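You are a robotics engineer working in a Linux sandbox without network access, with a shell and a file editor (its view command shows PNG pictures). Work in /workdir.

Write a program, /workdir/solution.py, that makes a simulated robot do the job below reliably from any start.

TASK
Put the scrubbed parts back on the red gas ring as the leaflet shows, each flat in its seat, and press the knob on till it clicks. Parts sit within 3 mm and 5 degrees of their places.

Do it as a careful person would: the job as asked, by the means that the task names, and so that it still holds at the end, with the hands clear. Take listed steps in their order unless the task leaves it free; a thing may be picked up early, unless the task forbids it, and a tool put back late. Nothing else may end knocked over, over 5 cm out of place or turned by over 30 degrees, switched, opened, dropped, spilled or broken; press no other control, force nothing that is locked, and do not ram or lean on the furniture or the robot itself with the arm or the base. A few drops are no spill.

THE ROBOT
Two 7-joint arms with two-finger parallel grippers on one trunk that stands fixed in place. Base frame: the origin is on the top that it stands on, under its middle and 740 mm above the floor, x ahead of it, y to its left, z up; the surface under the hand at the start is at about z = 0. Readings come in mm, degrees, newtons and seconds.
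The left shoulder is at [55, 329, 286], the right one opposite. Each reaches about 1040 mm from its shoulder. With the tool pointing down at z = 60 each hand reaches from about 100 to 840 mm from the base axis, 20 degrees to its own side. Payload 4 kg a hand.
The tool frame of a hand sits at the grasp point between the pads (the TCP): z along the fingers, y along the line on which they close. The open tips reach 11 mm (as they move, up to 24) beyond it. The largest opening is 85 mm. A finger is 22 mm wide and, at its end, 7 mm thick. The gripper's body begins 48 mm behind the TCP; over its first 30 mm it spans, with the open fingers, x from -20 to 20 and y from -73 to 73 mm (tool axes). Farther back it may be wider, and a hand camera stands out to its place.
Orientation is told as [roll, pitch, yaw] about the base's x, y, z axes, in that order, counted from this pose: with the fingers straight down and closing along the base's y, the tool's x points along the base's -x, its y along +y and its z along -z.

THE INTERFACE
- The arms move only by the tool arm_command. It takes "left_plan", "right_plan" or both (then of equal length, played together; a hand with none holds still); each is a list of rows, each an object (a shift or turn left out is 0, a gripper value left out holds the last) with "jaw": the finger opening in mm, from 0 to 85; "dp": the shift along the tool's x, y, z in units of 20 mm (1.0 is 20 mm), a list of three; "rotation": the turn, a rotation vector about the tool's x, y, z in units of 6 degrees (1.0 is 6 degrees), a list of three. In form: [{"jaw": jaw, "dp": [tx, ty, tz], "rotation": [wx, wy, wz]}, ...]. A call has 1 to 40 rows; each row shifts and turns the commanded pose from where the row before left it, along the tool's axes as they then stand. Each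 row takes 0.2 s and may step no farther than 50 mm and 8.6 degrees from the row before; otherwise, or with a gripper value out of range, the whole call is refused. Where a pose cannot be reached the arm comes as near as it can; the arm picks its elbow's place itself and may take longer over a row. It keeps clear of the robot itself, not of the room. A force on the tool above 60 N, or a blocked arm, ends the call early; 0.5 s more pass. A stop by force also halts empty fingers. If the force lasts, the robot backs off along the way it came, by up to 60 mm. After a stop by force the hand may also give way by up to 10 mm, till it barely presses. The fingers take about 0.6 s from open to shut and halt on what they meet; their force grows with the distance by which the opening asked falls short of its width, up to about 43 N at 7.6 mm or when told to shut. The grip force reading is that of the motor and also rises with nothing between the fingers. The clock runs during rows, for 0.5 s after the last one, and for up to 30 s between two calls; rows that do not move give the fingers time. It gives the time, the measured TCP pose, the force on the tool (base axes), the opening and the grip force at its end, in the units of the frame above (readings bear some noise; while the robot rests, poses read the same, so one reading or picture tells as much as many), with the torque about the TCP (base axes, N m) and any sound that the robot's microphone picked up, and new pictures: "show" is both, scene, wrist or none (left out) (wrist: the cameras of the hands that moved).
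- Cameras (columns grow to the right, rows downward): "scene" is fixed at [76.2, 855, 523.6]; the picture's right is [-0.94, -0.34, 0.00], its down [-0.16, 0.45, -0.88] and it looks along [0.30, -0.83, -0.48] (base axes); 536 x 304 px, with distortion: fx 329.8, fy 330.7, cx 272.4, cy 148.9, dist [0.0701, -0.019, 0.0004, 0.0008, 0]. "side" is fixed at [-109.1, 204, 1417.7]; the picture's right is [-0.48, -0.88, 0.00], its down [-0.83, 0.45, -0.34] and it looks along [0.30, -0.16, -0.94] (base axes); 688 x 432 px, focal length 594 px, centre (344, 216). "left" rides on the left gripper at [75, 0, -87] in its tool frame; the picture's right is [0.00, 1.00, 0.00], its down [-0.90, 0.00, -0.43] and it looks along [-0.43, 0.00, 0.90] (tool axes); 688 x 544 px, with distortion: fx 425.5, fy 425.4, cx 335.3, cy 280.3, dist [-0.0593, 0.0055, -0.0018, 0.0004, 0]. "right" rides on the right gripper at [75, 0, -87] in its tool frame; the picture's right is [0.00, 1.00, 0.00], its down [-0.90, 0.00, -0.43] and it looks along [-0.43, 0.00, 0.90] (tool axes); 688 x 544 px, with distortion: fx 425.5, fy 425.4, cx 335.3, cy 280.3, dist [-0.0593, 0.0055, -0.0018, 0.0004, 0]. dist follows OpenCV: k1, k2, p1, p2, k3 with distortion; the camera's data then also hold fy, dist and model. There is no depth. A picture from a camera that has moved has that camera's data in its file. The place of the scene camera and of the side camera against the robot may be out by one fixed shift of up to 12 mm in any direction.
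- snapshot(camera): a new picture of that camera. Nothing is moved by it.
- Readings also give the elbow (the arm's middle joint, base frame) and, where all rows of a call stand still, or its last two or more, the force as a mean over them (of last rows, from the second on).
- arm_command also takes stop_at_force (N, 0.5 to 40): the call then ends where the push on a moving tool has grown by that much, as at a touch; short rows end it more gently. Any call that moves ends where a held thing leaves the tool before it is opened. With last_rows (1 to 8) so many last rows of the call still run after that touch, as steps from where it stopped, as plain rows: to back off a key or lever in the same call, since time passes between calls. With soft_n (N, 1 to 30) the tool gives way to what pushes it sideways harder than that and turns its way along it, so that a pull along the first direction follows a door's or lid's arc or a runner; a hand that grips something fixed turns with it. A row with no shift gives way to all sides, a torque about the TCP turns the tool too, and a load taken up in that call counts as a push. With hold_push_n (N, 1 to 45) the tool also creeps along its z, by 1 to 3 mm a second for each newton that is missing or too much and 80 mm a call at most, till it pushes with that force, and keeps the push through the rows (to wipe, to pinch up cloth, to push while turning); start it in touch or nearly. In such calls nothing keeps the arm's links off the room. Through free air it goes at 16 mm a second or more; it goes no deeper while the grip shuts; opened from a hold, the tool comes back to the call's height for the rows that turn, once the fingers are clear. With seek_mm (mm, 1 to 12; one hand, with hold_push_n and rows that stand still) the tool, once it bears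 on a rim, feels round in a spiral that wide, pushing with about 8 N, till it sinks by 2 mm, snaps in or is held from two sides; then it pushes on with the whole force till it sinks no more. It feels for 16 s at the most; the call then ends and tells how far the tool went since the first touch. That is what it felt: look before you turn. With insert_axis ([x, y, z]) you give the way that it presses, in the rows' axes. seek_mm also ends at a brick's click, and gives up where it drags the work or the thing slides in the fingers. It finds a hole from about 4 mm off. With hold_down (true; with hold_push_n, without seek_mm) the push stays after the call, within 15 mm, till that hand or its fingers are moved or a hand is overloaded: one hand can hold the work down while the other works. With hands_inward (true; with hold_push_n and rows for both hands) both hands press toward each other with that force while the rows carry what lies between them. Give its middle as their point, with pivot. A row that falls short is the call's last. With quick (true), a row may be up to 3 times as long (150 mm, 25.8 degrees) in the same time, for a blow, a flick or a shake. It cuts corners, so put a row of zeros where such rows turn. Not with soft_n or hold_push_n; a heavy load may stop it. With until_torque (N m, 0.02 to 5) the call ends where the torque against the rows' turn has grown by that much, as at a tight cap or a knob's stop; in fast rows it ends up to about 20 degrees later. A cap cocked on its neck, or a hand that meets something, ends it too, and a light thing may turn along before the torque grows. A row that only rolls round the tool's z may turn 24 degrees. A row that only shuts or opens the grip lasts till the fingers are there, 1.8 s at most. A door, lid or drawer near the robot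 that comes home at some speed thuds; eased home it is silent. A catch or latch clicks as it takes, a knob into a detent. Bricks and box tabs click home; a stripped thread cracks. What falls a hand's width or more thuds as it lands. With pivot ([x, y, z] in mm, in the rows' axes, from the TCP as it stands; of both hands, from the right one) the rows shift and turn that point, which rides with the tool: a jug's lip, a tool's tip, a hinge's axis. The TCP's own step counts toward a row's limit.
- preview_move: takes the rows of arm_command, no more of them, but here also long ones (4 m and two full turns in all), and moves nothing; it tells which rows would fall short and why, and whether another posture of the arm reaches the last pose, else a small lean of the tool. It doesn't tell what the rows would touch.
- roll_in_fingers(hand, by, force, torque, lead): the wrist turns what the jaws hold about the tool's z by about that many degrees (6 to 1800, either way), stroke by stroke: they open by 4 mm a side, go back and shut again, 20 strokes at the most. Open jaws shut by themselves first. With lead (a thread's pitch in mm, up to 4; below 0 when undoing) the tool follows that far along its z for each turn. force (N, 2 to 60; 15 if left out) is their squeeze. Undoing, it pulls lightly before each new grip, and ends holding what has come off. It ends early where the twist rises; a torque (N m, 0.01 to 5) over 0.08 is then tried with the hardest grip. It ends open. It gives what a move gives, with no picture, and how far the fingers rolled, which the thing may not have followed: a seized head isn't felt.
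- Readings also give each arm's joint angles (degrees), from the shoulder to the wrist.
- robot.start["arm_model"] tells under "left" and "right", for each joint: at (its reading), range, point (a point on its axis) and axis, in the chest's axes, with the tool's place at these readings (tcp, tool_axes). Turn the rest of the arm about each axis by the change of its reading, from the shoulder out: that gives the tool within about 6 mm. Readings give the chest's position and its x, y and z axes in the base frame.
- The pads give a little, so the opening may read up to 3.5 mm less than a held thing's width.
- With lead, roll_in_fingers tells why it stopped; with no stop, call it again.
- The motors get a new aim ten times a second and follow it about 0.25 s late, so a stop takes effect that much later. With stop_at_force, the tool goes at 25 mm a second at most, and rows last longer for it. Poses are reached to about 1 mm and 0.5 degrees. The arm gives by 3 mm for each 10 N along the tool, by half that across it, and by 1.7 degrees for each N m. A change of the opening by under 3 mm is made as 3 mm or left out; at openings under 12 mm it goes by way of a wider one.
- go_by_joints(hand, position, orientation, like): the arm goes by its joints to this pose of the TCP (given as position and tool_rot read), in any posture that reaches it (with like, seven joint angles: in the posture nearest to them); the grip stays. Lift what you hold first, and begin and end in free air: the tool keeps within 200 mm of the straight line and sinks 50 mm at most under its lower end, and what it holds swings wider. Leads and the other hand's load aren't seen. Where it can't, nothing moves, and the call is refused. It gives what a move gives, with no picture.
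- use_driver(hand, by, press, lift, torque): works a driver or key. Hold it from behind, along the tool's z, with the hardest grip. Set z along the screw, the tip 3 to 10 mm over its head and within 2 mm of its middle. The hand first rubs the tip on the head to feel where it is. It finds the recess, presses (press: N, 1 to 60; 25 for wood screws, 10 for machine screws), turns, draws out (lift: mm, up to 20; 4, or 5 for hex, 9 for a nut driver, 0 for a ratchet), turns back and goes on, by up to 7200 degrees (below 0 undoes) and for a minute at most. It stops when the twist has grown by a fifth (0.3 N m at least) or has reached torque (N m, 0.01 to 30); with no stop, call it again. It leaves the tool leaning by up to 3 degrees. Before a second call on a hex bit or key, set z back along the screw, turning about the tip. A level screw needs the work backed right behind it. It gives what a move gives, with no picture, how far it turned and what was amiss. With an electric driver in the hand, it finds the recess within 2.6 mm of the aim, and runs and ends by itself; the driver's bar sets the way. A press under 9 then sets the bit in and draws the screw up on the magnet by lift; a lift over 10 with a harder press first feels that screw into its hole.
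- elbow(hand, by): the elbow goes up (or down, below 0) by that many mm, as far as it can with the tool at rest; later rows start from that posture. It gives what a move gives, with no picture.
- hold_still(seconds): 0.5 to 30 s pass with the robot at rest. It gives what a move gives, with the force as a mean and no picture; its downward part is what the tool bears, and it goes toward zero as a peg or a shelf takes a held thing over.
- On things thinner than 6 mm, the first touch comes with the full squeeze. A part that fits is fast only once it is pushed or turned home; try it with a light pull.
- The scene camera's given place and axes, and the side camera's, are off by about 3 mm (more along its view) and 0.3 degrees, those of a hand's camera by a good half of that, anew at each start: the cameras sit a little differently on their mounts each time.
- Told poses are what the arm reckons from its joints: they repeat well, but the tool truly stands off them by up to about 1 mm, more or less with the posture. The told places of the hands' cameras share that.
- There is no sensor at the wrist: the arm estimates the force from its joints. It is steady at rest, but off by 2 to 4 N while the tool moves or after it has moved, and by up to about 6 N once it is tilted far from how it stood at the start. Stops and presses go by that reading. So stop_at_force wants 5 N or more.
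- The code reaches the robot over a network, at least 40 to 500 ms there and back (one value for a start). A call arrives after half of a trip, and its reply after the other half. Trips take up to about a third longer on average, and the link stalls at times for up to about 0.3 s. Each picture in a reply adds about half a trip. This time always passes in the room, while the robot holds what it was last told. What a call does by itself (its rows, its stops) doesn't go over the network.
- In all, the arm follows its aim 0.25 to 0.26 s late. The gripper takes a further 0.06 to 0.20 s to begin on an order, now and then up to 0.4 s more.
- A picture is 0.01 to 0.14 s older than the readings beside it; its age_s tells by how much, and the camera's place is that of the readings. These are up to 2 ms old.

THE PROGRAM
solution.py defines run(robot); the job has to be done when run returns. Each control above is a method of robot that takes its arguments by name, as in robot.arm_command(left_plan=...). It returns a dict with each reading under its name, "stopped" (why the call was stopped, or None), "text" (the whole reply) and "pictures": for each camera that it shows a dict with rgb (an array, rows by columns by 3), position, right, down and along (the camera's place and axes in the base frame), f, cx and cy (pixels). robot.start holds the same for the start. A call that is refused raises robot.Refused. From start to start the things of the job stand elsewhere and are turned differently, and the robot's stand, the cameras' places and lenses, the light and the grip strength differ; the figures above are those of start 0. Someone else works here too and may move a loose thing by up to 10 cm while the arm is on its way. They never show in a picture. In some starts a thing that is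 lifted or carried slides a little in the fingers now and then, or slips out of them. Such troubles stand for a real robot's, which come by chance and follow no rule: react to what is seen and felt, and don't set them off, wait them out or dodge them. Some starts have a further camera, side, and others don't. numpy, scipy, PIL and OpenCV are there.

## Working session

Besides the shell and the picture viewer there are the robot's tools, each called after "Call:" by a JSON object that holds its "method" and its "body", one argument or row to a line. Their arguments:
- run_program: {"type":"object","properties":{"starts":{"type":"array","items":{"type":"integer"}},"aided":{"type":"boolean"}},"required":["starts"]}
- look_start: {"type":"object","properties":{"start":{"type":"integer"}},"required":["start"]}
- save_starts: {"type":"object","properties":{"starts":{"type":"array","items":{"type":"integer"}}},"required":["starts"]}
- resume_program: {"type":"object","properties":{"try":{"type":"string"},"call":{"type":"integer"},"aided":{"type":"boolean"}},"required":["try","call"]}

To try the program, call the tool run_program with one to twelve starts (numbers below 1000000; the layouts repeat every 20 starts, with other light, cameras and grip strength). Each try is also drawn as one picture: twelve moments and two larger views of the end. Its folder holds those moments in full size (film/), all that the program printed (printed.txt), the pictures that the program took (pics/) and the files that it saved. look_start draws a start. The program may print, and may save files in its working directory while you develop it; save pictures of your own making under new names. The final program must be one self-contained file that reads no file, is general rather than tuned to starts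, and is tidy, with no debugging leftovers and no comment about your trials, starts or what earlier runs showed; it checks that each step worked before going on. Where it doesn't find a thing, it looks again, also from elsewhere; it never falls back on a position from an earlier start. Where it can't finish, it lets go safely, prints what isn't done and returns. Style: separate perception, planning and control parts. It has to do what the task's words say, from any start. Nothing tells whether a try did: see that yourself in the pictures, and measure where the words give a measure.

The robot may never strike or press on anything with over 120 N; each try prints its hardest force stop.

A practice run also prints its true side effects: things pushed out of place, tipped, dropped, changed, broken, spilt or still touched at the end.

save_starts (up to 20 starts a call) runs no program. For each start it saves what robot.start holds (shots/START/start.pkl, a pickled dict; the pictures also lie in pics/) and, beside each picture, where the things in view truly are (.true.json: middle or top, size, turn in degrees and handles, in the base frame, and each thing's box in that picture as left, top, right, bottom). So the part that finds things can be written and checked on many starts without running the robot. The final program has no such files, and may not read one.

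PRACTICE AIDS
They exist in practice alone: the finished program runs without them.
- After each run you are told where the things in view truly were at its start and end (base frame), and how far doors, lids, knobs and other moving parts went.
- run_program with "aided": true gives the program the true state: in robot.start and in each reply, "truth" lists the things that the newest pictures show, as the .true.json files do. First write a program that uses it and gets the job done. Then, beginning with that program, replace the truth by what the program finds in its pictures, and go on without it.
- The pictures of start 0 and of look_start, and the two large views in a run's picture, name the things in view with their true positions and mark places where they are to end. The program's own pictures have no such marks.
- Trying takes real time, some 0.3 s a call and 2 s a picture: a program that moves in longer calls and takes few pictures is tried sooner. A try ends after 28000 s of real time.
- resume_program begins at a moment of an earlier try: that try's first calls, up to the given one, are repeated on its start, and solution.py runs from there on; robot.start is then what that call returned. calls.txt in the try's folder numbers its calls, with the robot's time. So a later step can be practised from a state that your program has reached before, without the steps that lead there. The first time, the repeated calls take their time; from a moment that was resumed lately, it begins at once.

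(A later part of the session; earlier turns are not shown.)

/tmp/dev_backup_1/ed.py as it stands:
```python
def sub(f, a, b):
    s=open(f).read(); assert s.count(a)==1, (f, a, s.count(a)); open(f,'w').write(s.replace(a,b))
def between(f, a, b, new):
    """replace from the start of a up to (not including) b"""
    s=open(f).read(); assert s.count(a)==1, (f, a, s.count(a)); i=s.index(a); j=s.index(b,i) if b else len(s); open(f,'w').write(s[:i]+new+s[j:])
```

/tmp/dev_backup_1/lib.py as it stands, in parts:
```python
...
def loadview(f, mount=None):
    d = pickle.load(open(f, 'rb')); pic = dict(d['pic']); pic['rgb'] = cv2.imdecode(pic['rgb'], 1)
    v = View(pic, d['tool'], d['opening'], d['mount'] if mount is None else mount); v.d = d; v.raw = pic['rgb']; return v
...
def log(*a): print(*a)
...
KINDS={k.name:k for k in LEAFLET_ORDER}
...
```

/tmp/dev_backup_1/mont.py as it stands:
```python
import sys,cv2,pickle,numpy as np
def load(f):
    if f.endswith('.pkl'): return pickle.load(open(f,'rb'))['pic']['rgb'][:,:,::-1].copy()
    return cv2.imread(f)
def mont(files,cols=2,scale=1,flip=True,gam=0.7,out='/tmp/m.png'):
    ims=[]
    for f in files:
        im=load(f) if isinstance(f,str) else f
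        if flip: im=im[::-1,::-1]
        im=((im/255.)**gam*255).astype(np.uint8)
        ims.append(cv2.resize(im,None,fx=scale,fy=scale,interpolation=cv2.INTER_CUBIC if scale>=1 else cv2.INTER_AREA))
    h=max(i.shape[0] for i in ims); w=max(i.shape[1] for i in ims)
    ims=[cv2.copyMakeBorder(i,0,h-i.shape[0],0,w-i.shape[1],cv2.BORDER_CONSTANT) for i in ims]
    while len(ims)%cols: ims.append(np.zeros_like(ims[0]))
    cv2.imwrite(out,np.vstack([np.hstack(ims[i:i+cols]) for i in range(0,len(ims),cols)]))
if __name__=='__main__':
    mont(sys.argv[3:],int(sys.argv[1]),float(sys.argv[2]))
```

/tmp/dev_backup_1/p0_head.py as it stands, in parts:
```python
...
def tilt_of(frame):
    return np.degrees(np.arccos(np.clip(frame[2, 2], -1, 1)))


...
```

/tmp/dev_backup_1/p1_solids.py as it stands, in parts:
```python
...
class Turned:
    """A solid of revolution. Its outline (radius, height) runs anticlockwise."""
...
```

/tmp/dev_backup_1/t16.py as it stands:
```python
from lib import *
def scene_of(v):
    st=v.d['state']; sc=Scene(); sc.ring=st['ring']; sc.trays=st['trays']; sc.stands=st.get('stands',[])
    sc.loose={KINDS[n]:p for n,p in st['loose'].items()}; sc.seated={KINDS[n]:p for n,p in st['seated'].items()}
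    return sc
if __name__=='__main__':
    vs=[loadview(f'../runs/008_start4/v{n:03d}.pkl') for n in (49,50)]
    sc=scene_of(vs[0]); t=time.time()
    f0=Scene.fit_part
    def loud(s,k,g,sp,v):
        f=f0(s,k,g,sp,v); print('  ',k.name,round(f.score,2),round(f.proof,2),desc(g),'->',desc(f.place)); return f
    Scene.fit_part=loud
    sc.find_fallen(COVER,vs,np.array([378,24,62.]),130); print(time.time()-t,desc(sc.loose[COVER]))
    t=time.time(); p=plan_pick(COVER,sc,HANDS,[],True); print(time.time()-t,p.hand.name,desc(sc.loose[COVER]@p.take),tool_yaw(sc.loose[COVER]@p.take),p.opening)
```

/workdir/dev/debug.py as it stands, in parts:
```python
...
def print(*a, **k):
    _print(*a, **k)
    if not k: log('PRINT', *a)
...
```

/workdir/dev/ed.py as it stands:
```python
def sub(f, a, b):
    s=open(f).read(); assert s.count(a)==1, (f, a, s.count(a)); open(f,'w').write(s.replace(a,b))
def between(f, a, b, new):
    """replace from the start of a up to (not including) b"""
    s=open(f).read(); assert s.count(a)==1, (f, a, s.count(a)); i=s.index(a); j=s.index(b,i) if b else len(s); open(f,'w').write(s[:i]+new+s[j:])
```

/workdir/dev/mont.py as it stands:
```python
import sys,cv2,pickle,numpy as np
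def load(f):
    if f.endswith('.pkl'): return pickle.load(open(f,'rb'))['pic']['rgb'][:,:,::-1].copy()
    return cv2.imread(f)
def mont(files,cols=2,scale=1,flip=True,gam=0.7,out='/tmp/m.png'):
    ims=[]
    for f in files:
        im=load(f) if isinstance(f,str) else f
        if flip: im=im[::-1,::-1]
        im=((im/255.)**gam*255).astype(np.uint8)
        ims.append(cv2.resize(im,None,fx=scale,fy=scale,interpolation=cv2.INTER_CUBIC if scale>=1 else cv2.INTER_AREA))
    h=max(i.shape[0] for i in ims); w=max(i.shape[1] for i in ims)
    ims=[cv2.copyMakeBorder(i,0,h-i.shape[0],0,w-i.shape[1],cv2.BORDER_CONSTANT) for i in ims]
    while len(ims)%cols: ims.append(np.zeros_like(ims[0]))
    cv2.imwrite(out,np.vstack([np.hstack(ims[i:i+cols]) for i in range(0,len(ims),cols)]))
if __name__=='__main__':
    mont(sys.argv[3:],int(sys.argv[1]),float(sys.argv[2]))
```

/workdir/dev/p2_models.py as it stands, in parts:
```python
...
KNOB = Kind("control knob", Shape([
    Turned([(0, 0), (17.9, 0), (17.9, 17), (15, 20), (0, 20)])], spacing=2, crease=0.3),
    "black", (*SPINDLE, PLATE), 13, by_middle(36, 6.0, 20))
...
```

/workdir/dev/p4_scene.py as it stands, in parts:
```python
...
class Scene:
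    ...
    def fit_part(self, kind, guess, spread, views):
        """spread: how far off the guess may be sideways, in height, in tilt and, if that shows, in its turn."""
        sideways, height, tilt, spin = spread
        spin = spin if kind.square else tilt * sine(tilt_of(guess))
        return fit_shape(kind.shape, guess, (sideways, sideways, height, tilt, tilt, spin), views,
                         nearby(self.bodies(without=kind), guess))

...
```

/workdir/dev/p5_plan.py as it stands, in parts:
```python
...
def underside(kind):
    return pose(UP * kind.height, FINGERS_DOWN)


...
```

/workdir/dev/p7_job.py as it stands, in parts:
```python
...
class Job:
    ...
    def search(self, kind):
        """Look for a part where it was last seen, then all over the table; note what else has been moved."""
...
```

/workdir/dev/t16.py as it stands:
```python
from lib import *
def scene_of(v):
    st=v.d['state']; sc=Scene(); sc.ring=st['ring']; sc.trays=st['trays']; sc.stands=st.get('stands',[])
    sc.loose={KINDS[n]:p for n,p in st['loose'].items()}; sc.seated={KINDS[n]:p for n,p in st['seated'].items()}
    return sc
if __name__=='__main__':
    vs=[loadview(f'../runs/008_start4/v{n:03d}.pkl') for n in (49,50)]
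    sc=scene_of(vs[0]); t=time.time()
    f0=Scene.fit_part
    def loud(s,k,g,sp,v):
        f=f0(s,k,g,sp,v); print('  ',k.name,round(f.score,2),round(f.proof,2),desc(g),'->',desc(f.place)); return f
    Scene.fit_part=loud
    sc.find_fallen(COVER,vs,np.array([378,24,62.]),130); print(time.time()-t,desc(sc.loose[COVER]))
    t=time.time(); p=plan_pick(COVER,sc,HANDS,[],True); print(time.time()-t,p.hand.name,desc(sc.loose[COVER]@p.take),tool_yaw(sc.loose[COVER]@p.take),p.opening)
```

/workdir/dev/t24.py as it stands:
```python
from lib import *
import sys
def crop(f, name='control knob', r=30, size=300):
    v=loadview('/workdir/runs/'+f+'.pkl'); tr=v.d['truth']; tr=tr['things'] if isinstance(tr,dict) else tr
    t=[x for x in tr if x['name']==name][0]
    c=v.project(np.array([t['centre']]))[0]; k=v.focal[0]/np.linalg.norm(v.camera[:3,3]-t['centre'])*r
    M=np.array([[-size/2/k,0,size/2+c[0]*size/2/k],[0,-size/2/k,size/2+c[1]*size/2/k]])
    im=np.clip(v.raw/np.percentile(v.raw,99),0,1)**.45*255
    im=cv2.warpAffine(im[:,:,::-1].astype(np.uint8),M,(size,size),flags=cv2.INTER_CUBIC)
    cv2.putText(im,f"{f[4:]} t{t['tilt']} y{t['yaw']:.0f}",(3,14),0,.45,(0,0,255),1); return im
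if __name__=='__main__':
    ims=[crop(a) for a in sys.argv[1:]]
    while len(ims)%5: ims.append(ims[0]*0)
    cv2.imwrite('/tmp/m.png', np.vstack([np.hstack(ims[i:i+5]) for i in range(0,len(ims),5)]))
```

View /tmp/m.png

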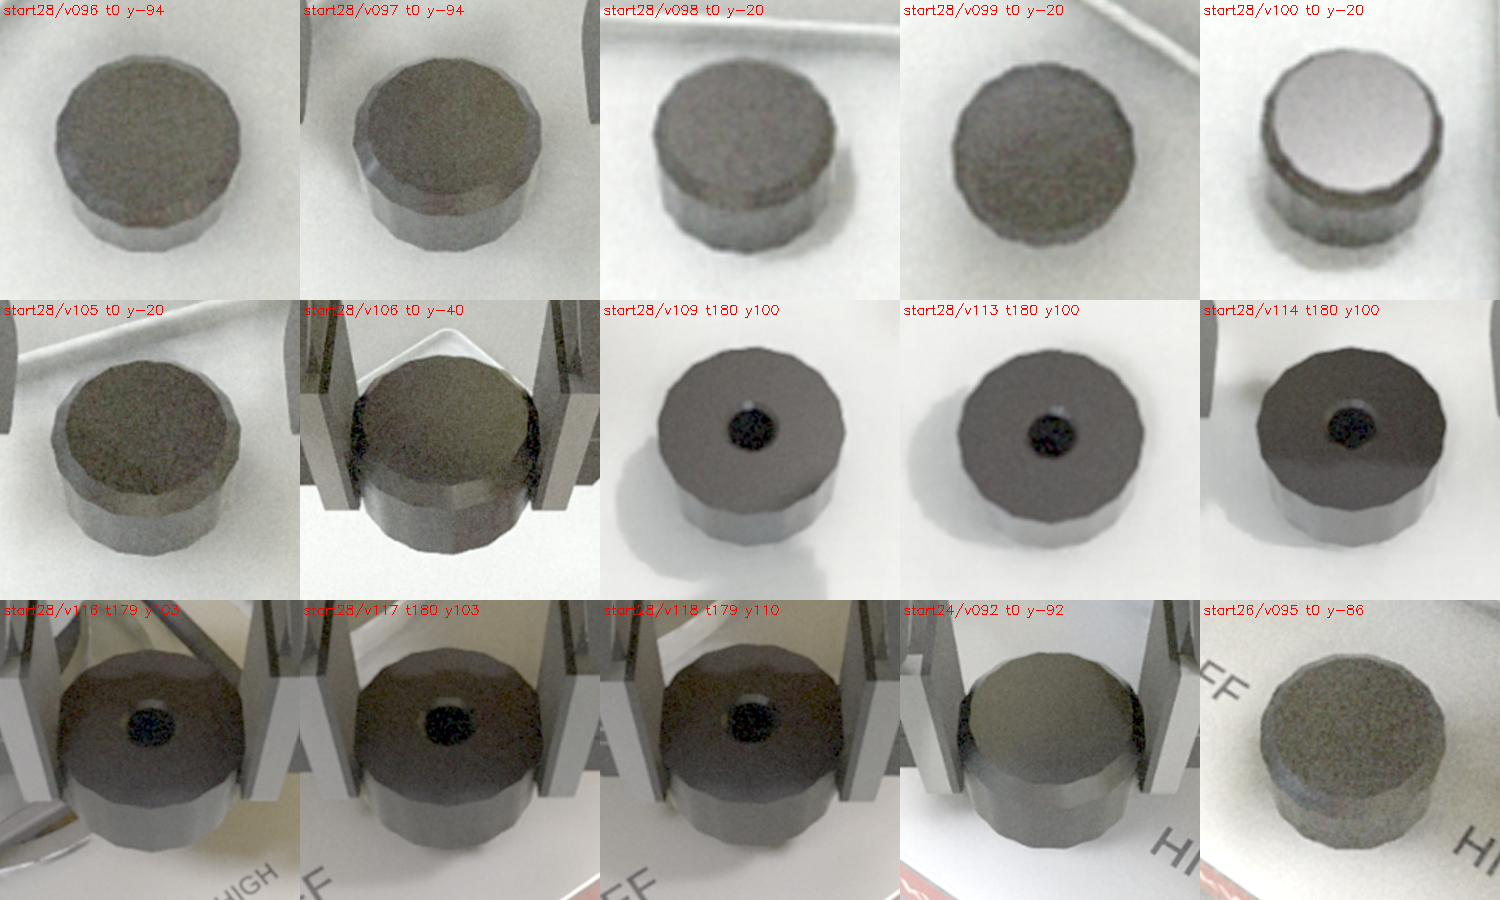

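```bash
cd /workdir/dev; grep -H "TRUE \(burner cap\|cover ring\|control knob\|large crown\|pot trivet\|small crown\|drip dish\|burner base\)" ../runs/01[1-7]_*/log.txt | grep "tilt 1[4-9][0-9]" | sed 's/.*runs\///; s/\/log.txt//' | awk '{k=$1" "$8" "$9; if(!(k in f)) f[k]=$3; l[k]=$3; c[k]++} END{for(k in f) print k, f[k], l[k], c[k]}' | sort; grep -h FOUND ../runs/01[1-7]_*/log.txt | awk '{print $2,$3}' | sort | uniq -c
```

```text
013_start20: burner cap 56 64 9
013_start20: pot trivet 85 96 12
013_start21: burner cap 56 64 9
013_start27: burner cap 64 72 9
017_start28: control knob 107 1014 908
017_start35: large crown 34 42 9
     10 burner base
     11 burner cap
      6 control knob
      8 cover ring
      5 drip dish
      7 large crown
      7 pan support
      5 pot trivet
      4 small crown
```

```bash
cd /workdir/dev; cat > t25.py <<'EOF'
from lib import *
from t16 import scene_of
import re, sys
# close views just before a grip (confirm views): compare the true attitude with the flipped one
kind = KINDS[sys.argv[1]]
for run in sorted(glob.glob('/workdir/runs/01[367]_*')):
    if not os.path.exists(run + '/log.txt'): continue
    L = open(run + '/log.txt').read().split('\n'); done = 0
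    for i, l in enumerate(L):
        if l.startswith('PLAN ' + kind.name) and 'NONE' not in l and done < 3:
            done += 1
            ns = [int(m.group(1)) for x in L[i:i + 14] for m in [re.search(r'\[view (\d+)', x)] if m][:2]
            out = []
            for n in ns:
                v = loadview(f'{run}/v{n:03d}.pkl'); sc = scene_of(v)
                if kind not in sc.loose: continue
                tr = v.d['truth']; tr = tr['things'] if isinstance(tr, dict) else tr
                tr = [x for x in tr if x['name'] == kind.name][0]
                p = sc.loose[kind]
                if (tilt_of(p) > 90) != (tr['tilt'] > 90): p = p @ underside(kind)
                a = sc.fit_part(kind, p, (2.5, 1.2, 1.5, 1.5), [v]); b = sc.fit_part(kind, p @ underside(kind), (2.5, 1.2, 1.5, 1.5), [v])
                out.append(f"t{tr['tilt']:3d} right {a.score:.2f} {a.merit:4.0f} wrong {b.score:.2f} {b.merit:4.0f} {'BAD' if b.score > a.score else '   '}")
            print(run[-11:], ns, ' | '.join(out))
EOF
python3 t25.py "burner cap"
```

```text
013_start20 [54, 55] t  0 right 0.74   33 wrong 0.66   28     | t  0 right 0.75   34 wrong 0.65   27    
013_start20 [62, 63] t180 right 0.57   16 wrong 0.51   12     | t180 right 0.66   20 wrong 0.62   15    
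013_start20 [71, 72] t  0 right 0.88   45 wrong 0.68   30     | t  0 right 0.87   44 wrong 0.72   34    
013_start21 [54, 55] t  0 right 0.77   35 wrong 0.69   31     | t  0 right 0.75   34 wrong 0.65   27    
013_start21 [62, 63] t180 right 0.63   20 wrong 0.54   14     | t180 right 0.60   17 wrong 0.53   10    
013_start21 [71, 72] t  0 right 0.87   44 wrong 0.68   30     | t  0 right 0.90   46 wrong 0.74   36    
013_start22 [78, 79] t  0 right 0.88   45 wrong 0.71   33     | t  0 right 0.83   41 wrong 0.68   30    
013_start22 [95, 96] t  0 right 0.74   33 wrong 0.58   21     | t  0 right 0.70   30 wrong 0.56   19    
013_start22 [139, 140] t  0 right 0.77   35 wrong 0.69   31     | t  0 right 0.81   39 wrong 0.70   32    
013_start23 [54, 55] t  0 right 0.76   34 wrong 0.67   29     | t  0 right 0.77   36 wrong 0.66   29    
013_start23 [62, 63] t  0 right 0.83   40 wrong 0.65   28     | t  0 right 0.77   36 wrong 0.65   28    
013_start24 [54, 55] t  0 right 0.76   35 wrong 0.67   29     | t  0 right 0.80   38 wrong 0.66   29    
013_start25 [78, 79] t  0 right 0.77   35 wrong 0.67   29     | t  0 right 0.77   36 wrong 0.68   30    
013_start26 [48, 49] t  0 right 0.75   34 wrong 0.67   29     | t  0 right 0.79   37 wrong 0.66   29    
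013_start26 [56, 57] t  0 right 0.76   35 wrong 0.67   30     | t  0 right 0.78   36 wrong 0.66   28    
013_start26 [64, 65] t  0 right 0.75   34 wrong 0.68   30     | t  0 right 0.78   36 wrong 0.66   28    
013_start27 [62, 63] t  0 right 0.77   35 wrong 0.68   30     | t  0 right 0.82   40 wrong 0.68   30    
013_start27 [70, 71] t180 right 0.77   38 wrong 0.72   32     | t180 right 0.80   41 wrong 0.75   34    
013_start27 [79, 80] t  0 right 0.81   39 wrong 0.68   30     | t  0 right 0.74   33 wrong 0.54   18    
016_start14 [53, 54] t  0 right 0.75   34 wrong 0.67   29     | t  0 right 0.80   38 wrong 0.68   30    
016_start22 [51, 52] t  0 right 0.87   44 wrong 0.70   32     | t  0 right 0.84   41 wrong 0.68   30    
016_start24 [51, 52] t  0 right 0.73   32 wrong 0.65   27     | t  0 right 0.79   37 wrong 0.66   29    
016_start25 [61, 62] t  0 right 0.78   36 wrong 0.67   29     | t  0 right 0.75   34 wrong 0.66   28    
017_start28 [59, 60] t  0 right 0.76   35 wrong 0.67   30     | t  0 right 0.76   35 wrong 0.65   28    
017_start28 [67, 68] t 16 right 0.68   28 wrong 0.60   23     | t 16 right 0.80   38 wrong 0.65   27    
017_start29 [69, 70] t  0 right 0.79   37 wrong 0.68   30     | t  0 right 0.80   38 wrong 0.68   30    
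017_start29 [97, 98] t  0 right 0.64   24 wrong 0.48   12     | t  0 right 0.59   21 wrong 0.45    9    
017_start29 [135, 136] t  0 right 0.76   34 wrong 0.67   29     | t  0 right 0.84   41 wrong 0.68   30    
017_start30 [86, 87] t  0 right 0.75   34 wrong 0.66   29     | t  0 right 0.76   35 wrong 0.66   28    
017_start31 [75, 76] t  0 right 0.75   34 wrong 0.67   29     | t  0 right 0.78   36 wrong 0.67   29    
017_start31 [83, 84] t  0 right 0.74   33 wrong 0.64   26     | t  0 right 0.75   34 wrong 0.67   29    
017_start32 [79, 80] t  0 right 0.79   38 wrong 0.67   29     | t  0 right 0.77   36 wrong 0.65   27    
017_start33 [67, 68] t  0 right 0.75   34 wrong 0.66   28     | t  0 right 0.81   39 wrong 0.67   29    
017_start33 [75, 76] t  0 right 0.52   15 wrong 0.42    7     | t  0 right 0.47    6 wrong 0.40    3    
017_start34 [67, 68] t  0 right 0.78   36 wrong 0.68   30     | t  0 right 0.77   36 wrong 0.66   28    
017_start35 [70, 71] t  0 right 0.78   36 wrong 0.68   30     | t  0 right 0.80   38 wrong 0.67   29    
017_start35 [78, 79] t  0 right 0.77   35 wrong 0.67   29     | t  0 right 0.79   37 wrong 0.68   30    
```

```bash
cd /workdir/dev; python3 t25.py "cover ring" | head -40; cat > /tmp/c.py <<'EOF'
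import sys; sys.path.insert(0,'/workdir/dev')
from t24 import *
ims=[crop(f,'burner cap') for f in ('013_start20/v056','013_start20/v062','013_start20/v063','013_start21/v063','013_start27/v071', '013_start27/v064','013_start21/v057','013_start21/v062','013_start20/v066','013_start21/v070')]
cv2.imwrite('/tmp/m.png', np.vstack([np.hstack(ims[i:i+5]) for i in range(0,len(ims),5)]))
EOF
python3 /tmp/c.py
```

```text
013_start20 [34, 35] t  0 right 0.78   91 wrong 0.50   34     | t  0 right 0.80   76 wrong 0.45   19    
013_start20 [42, 43] t 58 right 0.68   73 wrong 0.43   19     | t 58 right 0.73   65 wrong 0.44   17    
013_start21 [34, 35] t  0 right 0.77   90 wrong 0.52   38     | t  0 right 0.80   77 wrong 0.46   20    
013_start21 [42, 43] t 15 right 0.63   59 wrong 0.50   35     | t 15 right 0.68   55 wrong 0.35    1    
013_start22 [58, 59] t  0 right 0.86  108 wrong 0.54   44     | t  0 right 0.85   86 wrong 0.50   28    
013_start22 [66, 67] t 12 right 0.69   72 wrong 0.46   24     | t 12 right 0.66   53 wrong 0.41   11    
013_start22 [111, 112] t  0 right 0.67   58 wrong 0.40    9     | t  0 right 0.70   59 wrong 0.42   12    
013_start23 [34, 35] t  0 right 0.73   80 wrong 0.48   30     | t  0 right 0.76   68 wrong 0.47   22    
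013_start23 [42, 43] t 38 right 0.61   49 wrong 0.35    1     | t 38 right 0.61   45 wrong 0.34   -3    
013_start24 [34, 35] t  0 right 0.78   94 wrong 0.49   33     | t  0 right 0.80   77 wrong 0.44   18    
013_start25 [58, 59] t  0 right 0.84  104 wrong 0.53   40     | t  0 right 0.85   86 wrong 0.49   27    
013_start25 [66, 67] t 26 right 0.77   89 wrong 0.50   35     | t 26 right 0.84   84 wrong 0.46   20    
013_start26 [34, 35] t  0 right 0.75   85 wrong 0.52   38     | t  0 right 0.77   71 wrong 0.48   24    
013_start27 [50, 51] t  0 right 0.78   92 wrong 0.52   38     | t  0 right 0.84   82 wrong 0.51   30    
016_start14 [39, 40] t  0 right 0.81   97 wrong 0.51   35     | t  0 right 0.84   83 wrong 0.48   25    
016_start22 [37, 38] t  0 right 0.86  110 wrong 0.55   45     | t  0 right 0.84   84 wrong 0.51   31    
016_start24 [37, 38] t  0 right 0.78   92 wrong 0.49   31     | t  0 right 0.80   78 wrong 0.45   20    
016_start25 [47, 48] t  0 right 0.84  104 wrong 0.53   41     | t  0 right 0.85   86 wrong 0.49   27    
017_start28 [45, 46] t  0 right 0.81   98 wrong 0.54   43     | t  0 right 0.82   78 wrong 0.51   29    
017_start29 [55, 56] t  0 right 0.80   96 wrong 0.51   37     | t  0 right 0.84   83 wrong 0.50   28    
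017_start29 [113, 114] t  0 right 0.74   71 wrong 0.42   12     | t  0 right 0.76   69 wrong 0.44   16    
017_start29 [121, 122] t  0 right 0.74   83 wrong 0.49   33     | t  0 right 0.76   69 wrong 0.43   16    
017_start30 [53, 54] t  0 right 0.79   93 wrong 0.51   36     | t  0 right 0.82   82 wrong 0.46   22    
017_start31 [61, 62] t  0 right 0.77   88 wrong 0.51   36     | t  0 right 0.82   80 wrong 0.48   25    
017_start32 [57, 58] t  0 right 0.78   94 wrong 0.49   32     | t  0 right 0.79   79 wrong 0.44   18    
017_start32 [65, 66] t  0 right 0.74   82 wrong 0.57   49     | t  0 right 0.80   76 wrong 0.50   29    
017_start33 [53, 54] t  0 right 0.73   81 wrong 0.50   35     | t  0 right 0.78   73 wrong 0.47   23    
017_start34 [45, 46] t  0 right 0.82  100 wrong 0.52   39     | t  0 right 0.84   83 wrong 0.49   26    
017_start34 [53, 54] t 29 right 0.80   96 wrong 0.48   30     | t 29 right 0.85   85 wrong 0.46   20    
017_start35 [56, 57] t  0 right 0.80   96 wrong 0.52   39     | t  0 right 0.84   84 wrong 0.47   23    
```

View /tmp/m.png

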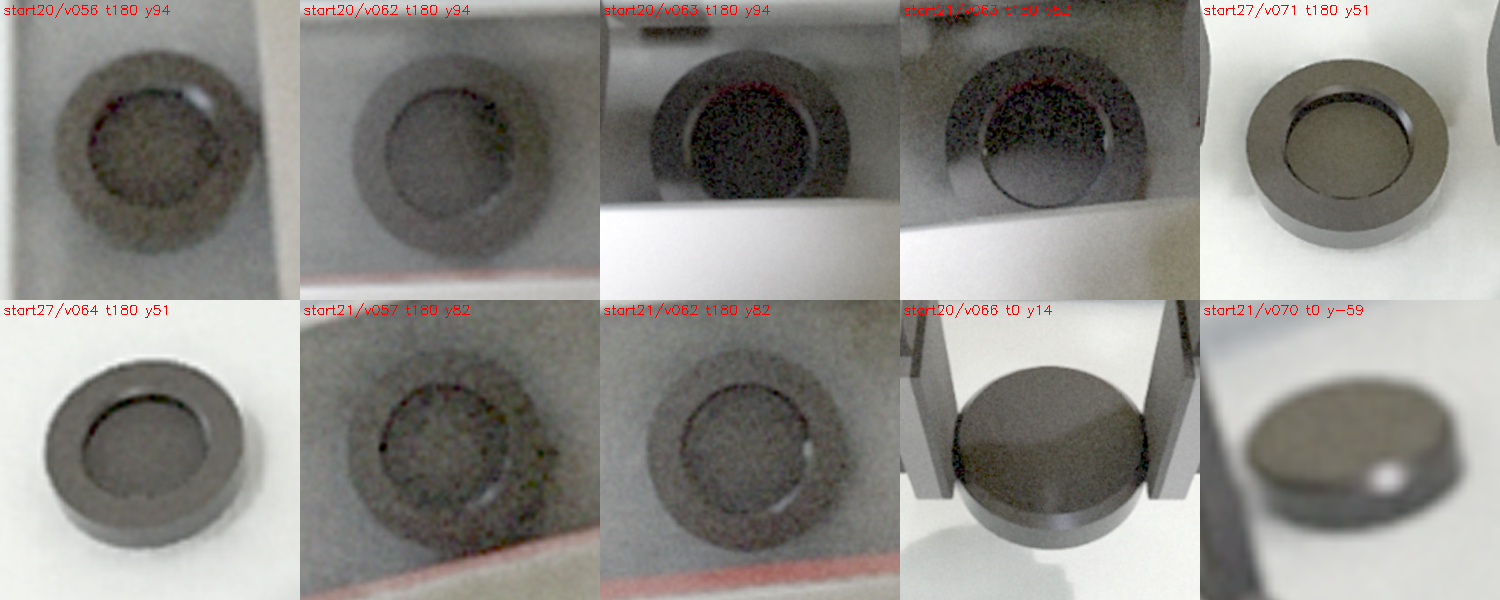

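```bash
cd /workdir/dev; python3 - <<'EOF'
from ed import *
sub('p2_models.py', 'Turned([(0, 0), (17.9, 0), (17.9, 17), (15, 20), (0, 20)])], spacing=2, crease=0.3)', 'Turned([(4.3, 0), (17.9, 0), (17.9, 17), (15, 20), (0, 20), (0, 13), (4.3, 13)], hidden=(6,))], spacing=2, crease=0.3)')
EOF
sed -i 's/done < 3/done < 5/' t25.py; python3 t25.py "control knob"
```

```text
013_start20 [109, 110] t  0 right 0.72   28 wrong 0.70   26     | t  0 right 0.71   28 wrong 0.62   20    
013_start21 [97, 98] t  0 right 0.75   31 wrong 0.74   29     | t  0 right 0.71   28 wrong 0.62   20    
013_start23 [88, 89] t  0 right 0.76   32 wrong 0.74   30     | t  0 right 0.72   29 wrong 0.63   21    
013_start24 [80, 81] t  0 right 0.78   33 wrong 0.75   30     | t  0 right 0.75   31 wrong 0.63   21    
013_start24 [88, 89] t  0 right 0.78   33 wrong 0.74   30     | t  0 right 0.74   30 wrong 0.62   21    
013_start24 [99, 100] t  0 right 0.79   34 wrong 0.74   30     | t  0 right 0.80   35 wrong 0.74   29    
013_start25 [106, 107] t  0 right 0.78   33 wrong 0.76   31     | t  0 right 0.73   29 wrong 0.64   22    
013_start26 [82, 83] t  0 right 0.76   32 wrong 0.73   29     | t  0 right 0.76   32 wrong 0.67   24    
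013_start26 [90, 91] t  0 right 0.79   34 wrong 0.75   30     | t  0 right 0.71   28 wrong 0.63   21    
013_start27 [97, 98] t  0 right 0.90   43 wrong 0.76   31     | t  0 right 0.81   36 wrong 0.74   30    
016_start14 [74, 75] t  0 right 0.82   37 wrong 0.69   25     | t  0 right 0.79   34 wrong 0.69   25    
016_start22 [80, 81] t  0 right 0.90   42 wrong 0.75   30     | t  0 right 0.82   36 wrong 0.74   29    
016_start24 [72, 73] t  0 right 0.78   33 wrong 0.74   30     | t  0 right 0.75   31 wrong 0.63   21    
016_start25 [103, 104] t  0 right 0.77   32 wrong 0.73   29     | t  0 right 0.72   29 wrong 0.62   21    
017_start28 [96, 97] t  0 right 0.77   32 wrong 0.75   30     | t  0 right 0.72   29 wrong 0.63   21    
017_start28 [104, 105] t  0 right 0.76   32 wrong 0.74   30     | t  0 right 0.76   32 wrong 0.65   23    
017_start28 [113, 114] t180 right 0.77   32 wrong 0.71   28     | t180 right 0.81   35 wrong 0.77   32    
017_start28 [135, 136] t180 right 0.80   34 wrong 0.72   29     | t180 right 0.77   31 wrong 0.71   28    
017_start28 [157, 158] t180 right 0.76   31 wrong 0.69   26     | t180 right 0.77   31 wrong 0.72   29    
017_start29 [156, 157] t  0 right 0.78   34 wrong 0.76   31     | t  0 right 0.77   32 wrong 0.65   22    
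017_start29 [164, 165] t  0 right 0.79   34 wrong 0.72   28     | t  0 right 0.82   36 wrong 0.71   27    
017_start30 [107, 108] t  0 right 0.87   40 wrong 0.74   29     | t  0 right 0.80   35 wrong 0.72   28    
017_start31 [104, 105] t  0 right 0.76   32 wrong 0.75   30     | t  0 right 0.70   27 wrong 0.60   19    
017_start32 [108, 109] t  0 right 0.85   38 wrong 0.72   28     | t  0 right 0.79   34 wrong 0.71   27    
017_start32 [116, 117] t  0 right 0.86   39 wrong 0.72   28     | t  0 right 0.77   32 wrong 0.71   27    
017_start33 [96, 97] t  0 right 0.77   33 wrong 0.74   29     | t  0 right 0.75   31 wrong 0.66   23    
017_start34 [88, 89] t  0 right 0.87   40 wrong 0.73   29     | t  0 right 0.81   36 wrong 0.73   29    
017_start34 [96, 97] t  0 right 0.87   40 wrong 0.72   28     | t  0 right 0.80   35 wrong 0.71   27    
017_start35 [107, 108] t  0 right 0.80   35 wrong 0.76   31     | t  0 right 0.72   29 wrong 0.61   20    
```

```bash
cd /workdir; f=runs/017_start29/log.txt; grep -n "^==\|PRINT\|FOUND" $f | awk -F: '$1>430' | cut -c1-90 | paste - - | column -t -s$'\t' | head -60
```

```text
bash: column: command not found
```

```bash
cd /workdir; f=runs/017_start29/log.txt; grep -n "^== \(install\|put_aside\|set_down\|search\|inspect\)\|PRINT\|FOUND" $f | awk -F: '$1>400' | cut -c1-80 | tr '\n' '|'; echo; n=$(grep -n "PRINT Setback: the fingers got" $f | head -1 | cut -d: -f1); sed -n "$((n-12)),$((n+1))p" $f | sed 's/J \[[^]]*\]//' | cut -c1-200;  n=$(grep -n "PRINT Setback: the pan support isn" $f | head -1 | cut -d: -f1); sed -n "$((n-22)),$((n+20))p" $f | sed 's/J \[[^]]*\]//; s/err \[[^]]*\]//' | cut -c1-200
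```

```text
418:== install pan support|429:PRINT Setback: the fingers got no hold of the pan support|430:== search pan support|447:FOUND pan support [ 444. -307.   41.] tilt 0; true ([444.0, -307.0, 42.0], 0|448:== inspect|474:== install pan support|491:PRINT Setback: the pan support isn't in the fingers as it should be|492:== set_down|510:== search pan support|525:FOUND pan support [ 402. -314.   41.] tilt 0; true ([402.0, -314.0, 42.0], 0|526:== inspect|555:== put_aside burner cap|565:== set_down|582:== inspect|610:== put_aside small crown|620:== set_down|637:== inspect|664:== put_aside cover ring|675:== set_down|692:== inspect|712:== install cover ring|749:== install small crown|787:== install burner cap|825:== install pan support|863:== install pot trivet|901:== install control knob|915:PRINT Setback: INJECTED drop of control knob at 0.47 tilt 16|916:== set_down|918:== search control knob|938:FOUND control knob [317. 221.  14.] tilt 0; true ([316.0, 221.0, 14.0], 0)|939:== inspect|970:== install control knob|1019:== inspect|1054:PRINT All parts are seated and the knob has clicked on.|
    misfit burner cap [0.91 0.54 0.  ] [ 0.54 -0.72  0.36]
== install pan support
PLAN pan support right part [ 434.51 -309.06    4.18] yaw 12.23 tilt 0.16 tool yaw -78 slant 0 lean 0 open 18.5 True 0.0s
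  [l t=378.7 [348.0, 499.9, 239.5] [-0.3, 0.3, 80.2] err [-2.0, -0.1, -0.5, -0.3, -0.2, 0.2] F [-0.1, 0.0, -0.7] jaw 85.3 0.0    ]
  [r t=381.1 [444.1, -355.7, 129.8] [0.0, -0.1, -77.7] err [-0.0, -0.6, -0.3, -0.1, 0.1, 0.1] F [1.8, 0.6, -0.1] jaw 18.9 0.2    ]
  [view 76 right t=381.1 cpu=80] TRUE pan support [444.0, -307.0, 42.0] tilt 0
    fit pan support 0.49 0.43 43 [ 434.24 -309.25    3.24] yaw 12.11 tilt 0.17 [-0.27 -0.19 -0.93 -0.14  0.01 -0.12]
  [r t=382.3 [443.2, -354.8, 114.9] [0.0, -0.1, -77.7] err [-0.6, 0.2, -0.4, -0.0, 0.1, 0.2] F [0.0, -0.2, 0.5] jaw 18.9 0.0    ]
  [view 77 right t=382.3 cpu=80] TRUE pan support [444.0, -307.0, 42.0] tilt 0
    fit pan support 0.47 0.38 33 [ 434.08 -309.29    3.21] yaw 12.13 tilt 0.20 [-0.16 -0.04 -0.04 -0.05  0.01  0.02]
  [r t=384.3 [444.6, -355.4, 104.1] [0.1, -0.1, -77.8] err [0.8, -0.4, 23.5, 0.1, 0.0, 0.1] F [1.4, -0.7, 1.9] jaw 18.5 0.1  stopped in row 7 (right hand): the force on the tool changed by as much as 
  [r t=385.5 [443.3, -354.3, 130.5] [0.2, -0.6, -78.3] err [-0.4, 0.6, -0.4, -0.4, -0.2, -0.4] F [1.0, -0.4, -1.4] jaw 18.9 0.0    ]
PRINT Setback: the fingers got no hold of the pan support
== search pan support
    misfit burner base [0.16 0.   0.  ] [ 0.13 -0.08  0.  ]
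    misfit drip dish [1. 0. 0.] [0.99 0.11 0.  ]
    fit drip dish 0.73 0.71 251 [369.52   1.62  61.5 ] yaw -0.09 tilt 0.44 [-0.47  0.44 -0.5   0.28 -0.34  0.  ]
    ring 0.72 [-0.14  0.7  -0.51  0.06 -0.22  0.04]
    misfit drip dish [0.91 0.37 0.  ] [ 0.9  -0.08  0.  ]
== install pan support
PLAN pan support right part [ 444.15 -307.03    3.39] yaw 12.15 tilt 0.17 tool yaw -168 slant 0 lean 0 open 18.5 True 0.0s
  [r t=418.2 [397.5, -317.5, 130.1] [-0.1, -0.1, -168.0]  F [0.5, 0.6, 0.9] jaw 18.9 0.0    ]
  [view 84 right t=418.2 cpu=86] TRUE pan support [444.0, -307.0, 42.0] tilt 0
    fit pan support 0.87 0.78 155 [ 443.77 -306.93    3.64] yaw 12.15 tilt 0.11 [-0.38  0.1   0.26  0.02  0.06  0.  ]
  [r t=419.4 [396.8, -316.2, 115.7] [0.3, 0.1, -168.0]  F [0.8, 1.0, 0.0] jaw 18.9 0.0    ]
  [view 85 right t=419.4 cpu=86] TRUE pan support [444.0, -307.0, 42.0] tilt 0
    fit pan support 0.86 0.78 150 [ 443.76 -307.19    3.68] yaw 12.15 tilt 0.08 [-0.01 -0.26  0.04 -0.05  0.04 -0.  ]
  [r t=422.1 [398.1, -317.2, 80.4] [-0.1, -0.1, -167.5]  F [1.7, -0.3, 0.3] jaw 18.9 0.1    ]
  [r t=423.7 [398.1, -317.3, 81.6] [-0.1, 0.0, -167.6]  F [-0.4, -0.2, 2.9] jaw 7.6 29.9    ]
== lift pan support
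  [r t=426.7 [397.5, -317.8, 154.9] [-0.3, 0.0, -167.6]  F [1.4, 0.2, -6.1] jaw 7.6 30.5    ]
  [view 86 right t=426.7 cpu=86] TRUE pan support [443.0, -307.0, 115.0] tilt 0
    held pan support 0.83 [ 443.09 -307.01   76.92] yaw 12.31 tilt 0.29 [-0.23  0.31 -0.7  -0.02  0.05 -0.09]
  [r t=439.0 [321.7, 1.3, 249.0] [0.4, 0.3, -180.0]  F [0.6, -1.4, -5.7] jaw 7.6 30.0    ]
  [view 87 right t=439.0 cpu=86] TRUE pan support [349.0, 1.0, 186.0] tilt 44
    held pan support 0.2 [368.66   3.06 171.01] yaw -0.94 tilt 3.09 [-0.29  1.96 -0.25  3.47 -0.22 -0.85]
PRINT Setback: the pan support isn't in the fingers as it should be
== set_down
  [r t=444.1 [321.7, 1.2, 249.1] [0.4, 0.3, 180.0]  F [0.5, -1.5, -5.7] jaw 7.6 29.6    ]
== lift pan support
  [r t=445.1 [321.9, 1.3, 249.9] [0.4, 0.3, -180.0]  F [0.5, -1.0, -5.8] jaw 7.6 29.6    ]
  [view 88 right t=445.1 cpu=91] TRUE pan support [349.0, 1.0, 186.0] tilt 44
    held pan support 0.69 [323.     0.89 159.06] yaw -0.29 tilt 44.00 [-46.15  -0.2  -13.11   0.04  44.24  -0.35]
  [r t=454.4 [350.3, -381.2, 240.5] [0.4, 0.3, 180.0]  F [0.3, 0.5, -4.5] jaw 7.6 30.1    ]
  [r t=464.2 [404.1, -379.7, 220.9] [0.0, 44.2, -89.6]  F [-1.7, -0.9, -7.9] jaw 7.6 29.6    ]
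  [view 89 right t=464.2 cpu=95] TRUE pan support [404.0, -323.0, 183.0] tilt 13
    held pan support 0.73 [ 404.33 -331.29  145.52] yaw 90.23 tilt 12.98 [  0.9  -15.37 -10.68 -12.88  -0.23  -0.05]
  [r t=472.8 [402.0, -379.0, 127.6] [0.2, 47.4, -89.8]  F [-2.0, -0.8, -8.8] jaw 7.6 29.8    ]
  [r t=475.8 [401.7, -379.1, 88.9] [0.5, 47.6, -89.5]  F [-0.6, -0.9, -8.3] jaw 7.6 29.6  stopped in row 12 (right hand): the force on the tool changed by as much as was asked; the  ]
== release pan support
  [r t=477.4 [401.8, -378.9, 88.6] [0.1, 47.0, -89.7]  F [-0.9, -1.2, -3.1] jaw 11.1 0.0    ]
  [r t=479.4 [401.9, -379.1, 119.4] [0.1, 47.0, -89.7]  F [-1.1, -1.5, -4.1] jaw 11.1 0.0    ]
  [r t=480.9 [401.7, -378.6, 149.6] [0.0, 47.1, -90.0]  F [-0.7, -1.7, -3.5] jaw 85.3 0.1    ]
  [view 90 right t=480.9 cpu=99] TRUE pan support [402.0, -314.0, 42.0] tilt 0
    fit pan support 0.42 0.34 29 [ 402.03 -328.22   13.75] yaw 89.97 tilt 8.89 [-0.55 -1.92 -2.77  0.68  0.37  0.01]
== search pan support
  [r t=483.9 [373.3, -276.0, 222.3] [0.2, -9.9, -59.8]  F [1.5, -0.1, -0.2] jaw 85.3 0.2    ]
```

```bash
cd /workdir; f=runs/017_start29/log.txt; sed -n "535,555p" $f | cut -c1-160; python3 - <<'EOF'
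import sys; sys.path.insert(0,'/workdir/dev')
from lib import *
for n in (83, 86, 87, 88, 94, 95):
    v=loadview(f'/workdir/runs/017_start29/v{n:03d}.pkl'); tr=v.d['truth']; tr=tr['things'] if isinstance(tr,dict) else tr
    print(n, [(x['name'], x['centre'], x['tilt']) for x in tr if x['name'] in ('cover ring','burner cap','large crown')])
EOF
f=runs/017_start32/log.txt; n=$(grep -n "PRINT Setback: the drip" $f | head -1 | cut -d: -f1); sed -n "$((n-12)),$((n+1))p" $f | sed 's/err \[[^]]*\]//' | cut -c1-200; grep "PLAN drip" $f
```

```text
  [view 96 right t=509.6 cpu=103] TRUE pan support [402.0, -314.0, 42.0] tilt 0
    ring 0.73 [-0.17  0.38 -0.53 -0.01 -0.19  0.04]
    misfit burner cap [1.02 0.   0.  ] [ 0.78 -0.67  0.  ]
    fit burner cap 0.59 0.54 60 [367.8   -0.26 112.14] yaw -0.10 tilt 1.48 [-1.97 -0.66 -0.86  1.34  0.62  0.  ]
    ring 0.73 [-0.17  0.38 -0.53 -0.01 -0.19  0.04]
    misfit burner cap [1.85 0.87 0.  ] [-0.64 -1.74 -0.33]
    misfit small crown [0.74 0.   0.  ] [ 0.73 -0.07  0.  ]
    misfit cover ring [1.71 0.   0.  ] [1.53 0.76 0.  ]
    fit cover ring 0.68 0.65 214 [370.31  -2.32  98.19] yaw -0.18 tilt 0.52 [-0.22 -4.14 -0.81  0.51 -0.09  0.  ]
    ring 0.73 [-0.17  0.38 -0.53 -0.01 -0.19  0.04]
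    misfit cover ring [4.2  0.75 0.  ] [ 1.82 -3.79 -0.29]
    misfit large crown [1.09 0.   0.  ] [0.85 0.69 0.  ]
    fit large crown 0.6 0.48 53 [369.29   0.55  83.28] yaw 0.00 tilt 1.98 [-0.56 -1.2  -1.72  1.91 -0.55  0.  ]
    ring 0.73 [-0.17  0.38 -0.53 -0.01 -0.19  0.04]
    misfit large crown [1.18 2.8  0.  ] [ 0.74 -0.91 -1.19]
    misfit burner base [0.16 0.   0.  ] [ 0.13 -0.08  0.  ]
    misfit drip dish [0.91 0.   0.  ] [ 0.9  -0.08  0.  ]
    fit drip dish 0.75 0.72 258 [369.51   1.42  61.44] yaw -0.13 tilt 0.31 [-0.39  0.44 -0.56  0.   -0.31  0.  ]
    ring 0.73 [-0.17  0.38 -0.53 -0.01 -0.19  0.04]
    misfit drip dish [0.89 0.2  0.  ] [ 0.89 -0.04 -0.03]
== put_aside burner cap
83 [('large crown', [369.0, 2.0, 94.0], 0), ('cover ring', [370.0, 2.0, 104.0], 0), ('burner cap', [369.0, 1.0, 118.0], 0)]
86 [('large crown', [369.0, 2.0, 94.0], 0), ('cover ring', [370.0, 2.0, 104.0], 0), ('burner cap', [369.0, 1.0, 118.0], 0)]
87 [('large crown', [367.0, 3.0, 94.0], 0), ('cover ring', [366.0, 4.0, 104.0], 0), ('burner cap', [368.0, 2.0, 118.0], 0)]
88 [('large crown', [367.0, 3.0, 94.0], 0), ('cover ring', [366.0, 4.0, 104.0], 0), ('burner cap', [368.0, 2.0, 118.0], 0)]
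94 [('large crown', [370.0, -1.0, 94.0], 0), ('cover ring', [370.0, -2.0, 104.0], 0), ('burner cap', [368.0, -1.0, 118.0], 0)]
95 [('large crown', [370.0, -1.0, 94.0], 0), ('cover ring', [370.0, -2.0, 104.0], 0), ('burner cap', [368.0, -1.0, 118.0], 0)]
  [l t=103.2 [322.0, 396.2, 53.3] [0.1, 0.0, 44.7]  F [-0.7, 0.2, 1.7] jaw 19.6 0.0 J [-20, 26, -8, 138, 12, 17, 137]   ]
  [view 17 left t=103.2 cpu=16] TRUE drip dish [377.0, 337.0, 11.0] tilt 0
    fit drip dish 0.69 0.63 60 [377.08 338.37   4.25] yaw -0.44 tilt 0.20 [-0.2   0.13  0.49 -0.01  0.14  0.  ]
  [l t=105.3 [321.8, 395.0, 32.3] [-0.4, 0.2, 44.6]  F [-0.2, -0.6, 1.2] jaw 19.6 0.2 J [-19, 30, -6, 139, 13, 11, 136]   ]
  [l t=106.9 [321.9, 394.8, 32.4] [-0.5, 0.1, 44.6]  F [0.0, -0.4, 1.1] jaw 6.8 28.0 J [-20, 30, -6, 139, 13, 11, 136]   ]
== lift drip dish
  [l t=108.3 [321.2, 394.4, 107.3] [-0.3, 0.1, 44.7]  F [-0.4, 0.1, 0.4] jaw 6.8 27.5 J [-25, 17, -13, 134, 7, 30, 142]   ]
  [view 18 left t=108.3 cpu=16] TRUE drip dish [376.0, 337.0, 80.0] tilt 5
    held drip dish 0.66 [375.95 338.59  73.14] yaw -0.28 tilt 4.01 [-1.31  0.91 -6.29  3.1   2.99  0.01]
  [l t=113.1 [284.2, 128.8, 169.3] [-4.5, 0.2, 42.0]  F [-0.8, 1.3, 0.6] jaw 6.8 27.4 J [10, 10, -35, 127, 8, 40, 87]   ]
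  [view 19 left t=113.1 cpu=17] TRUE drip dish [333.0, 73.0, 122.0] tilt 20
    held drip dish 0.65 [331.12  76.24 115.93] yaw -3.01 tilt 20.24 [ -6.64   7.5  -25.03  15.25  13.58  -0.06]
PRINT Setback: the drip dish can't be seated as it is held
== set_down
PLAN drip dish left part [377.34 338.2    4.  ] yaw -0.44 tilt 0.02 tool yaw 45 slant 0 lean 0 open 19.5 True 1.1s
PLAN drip dish left part [347.75 345.27   3.78] yaw -179.90 tilt 0.17 tool yaw 25 slant 0 lean 0 open 19.5 True 1.2s
```

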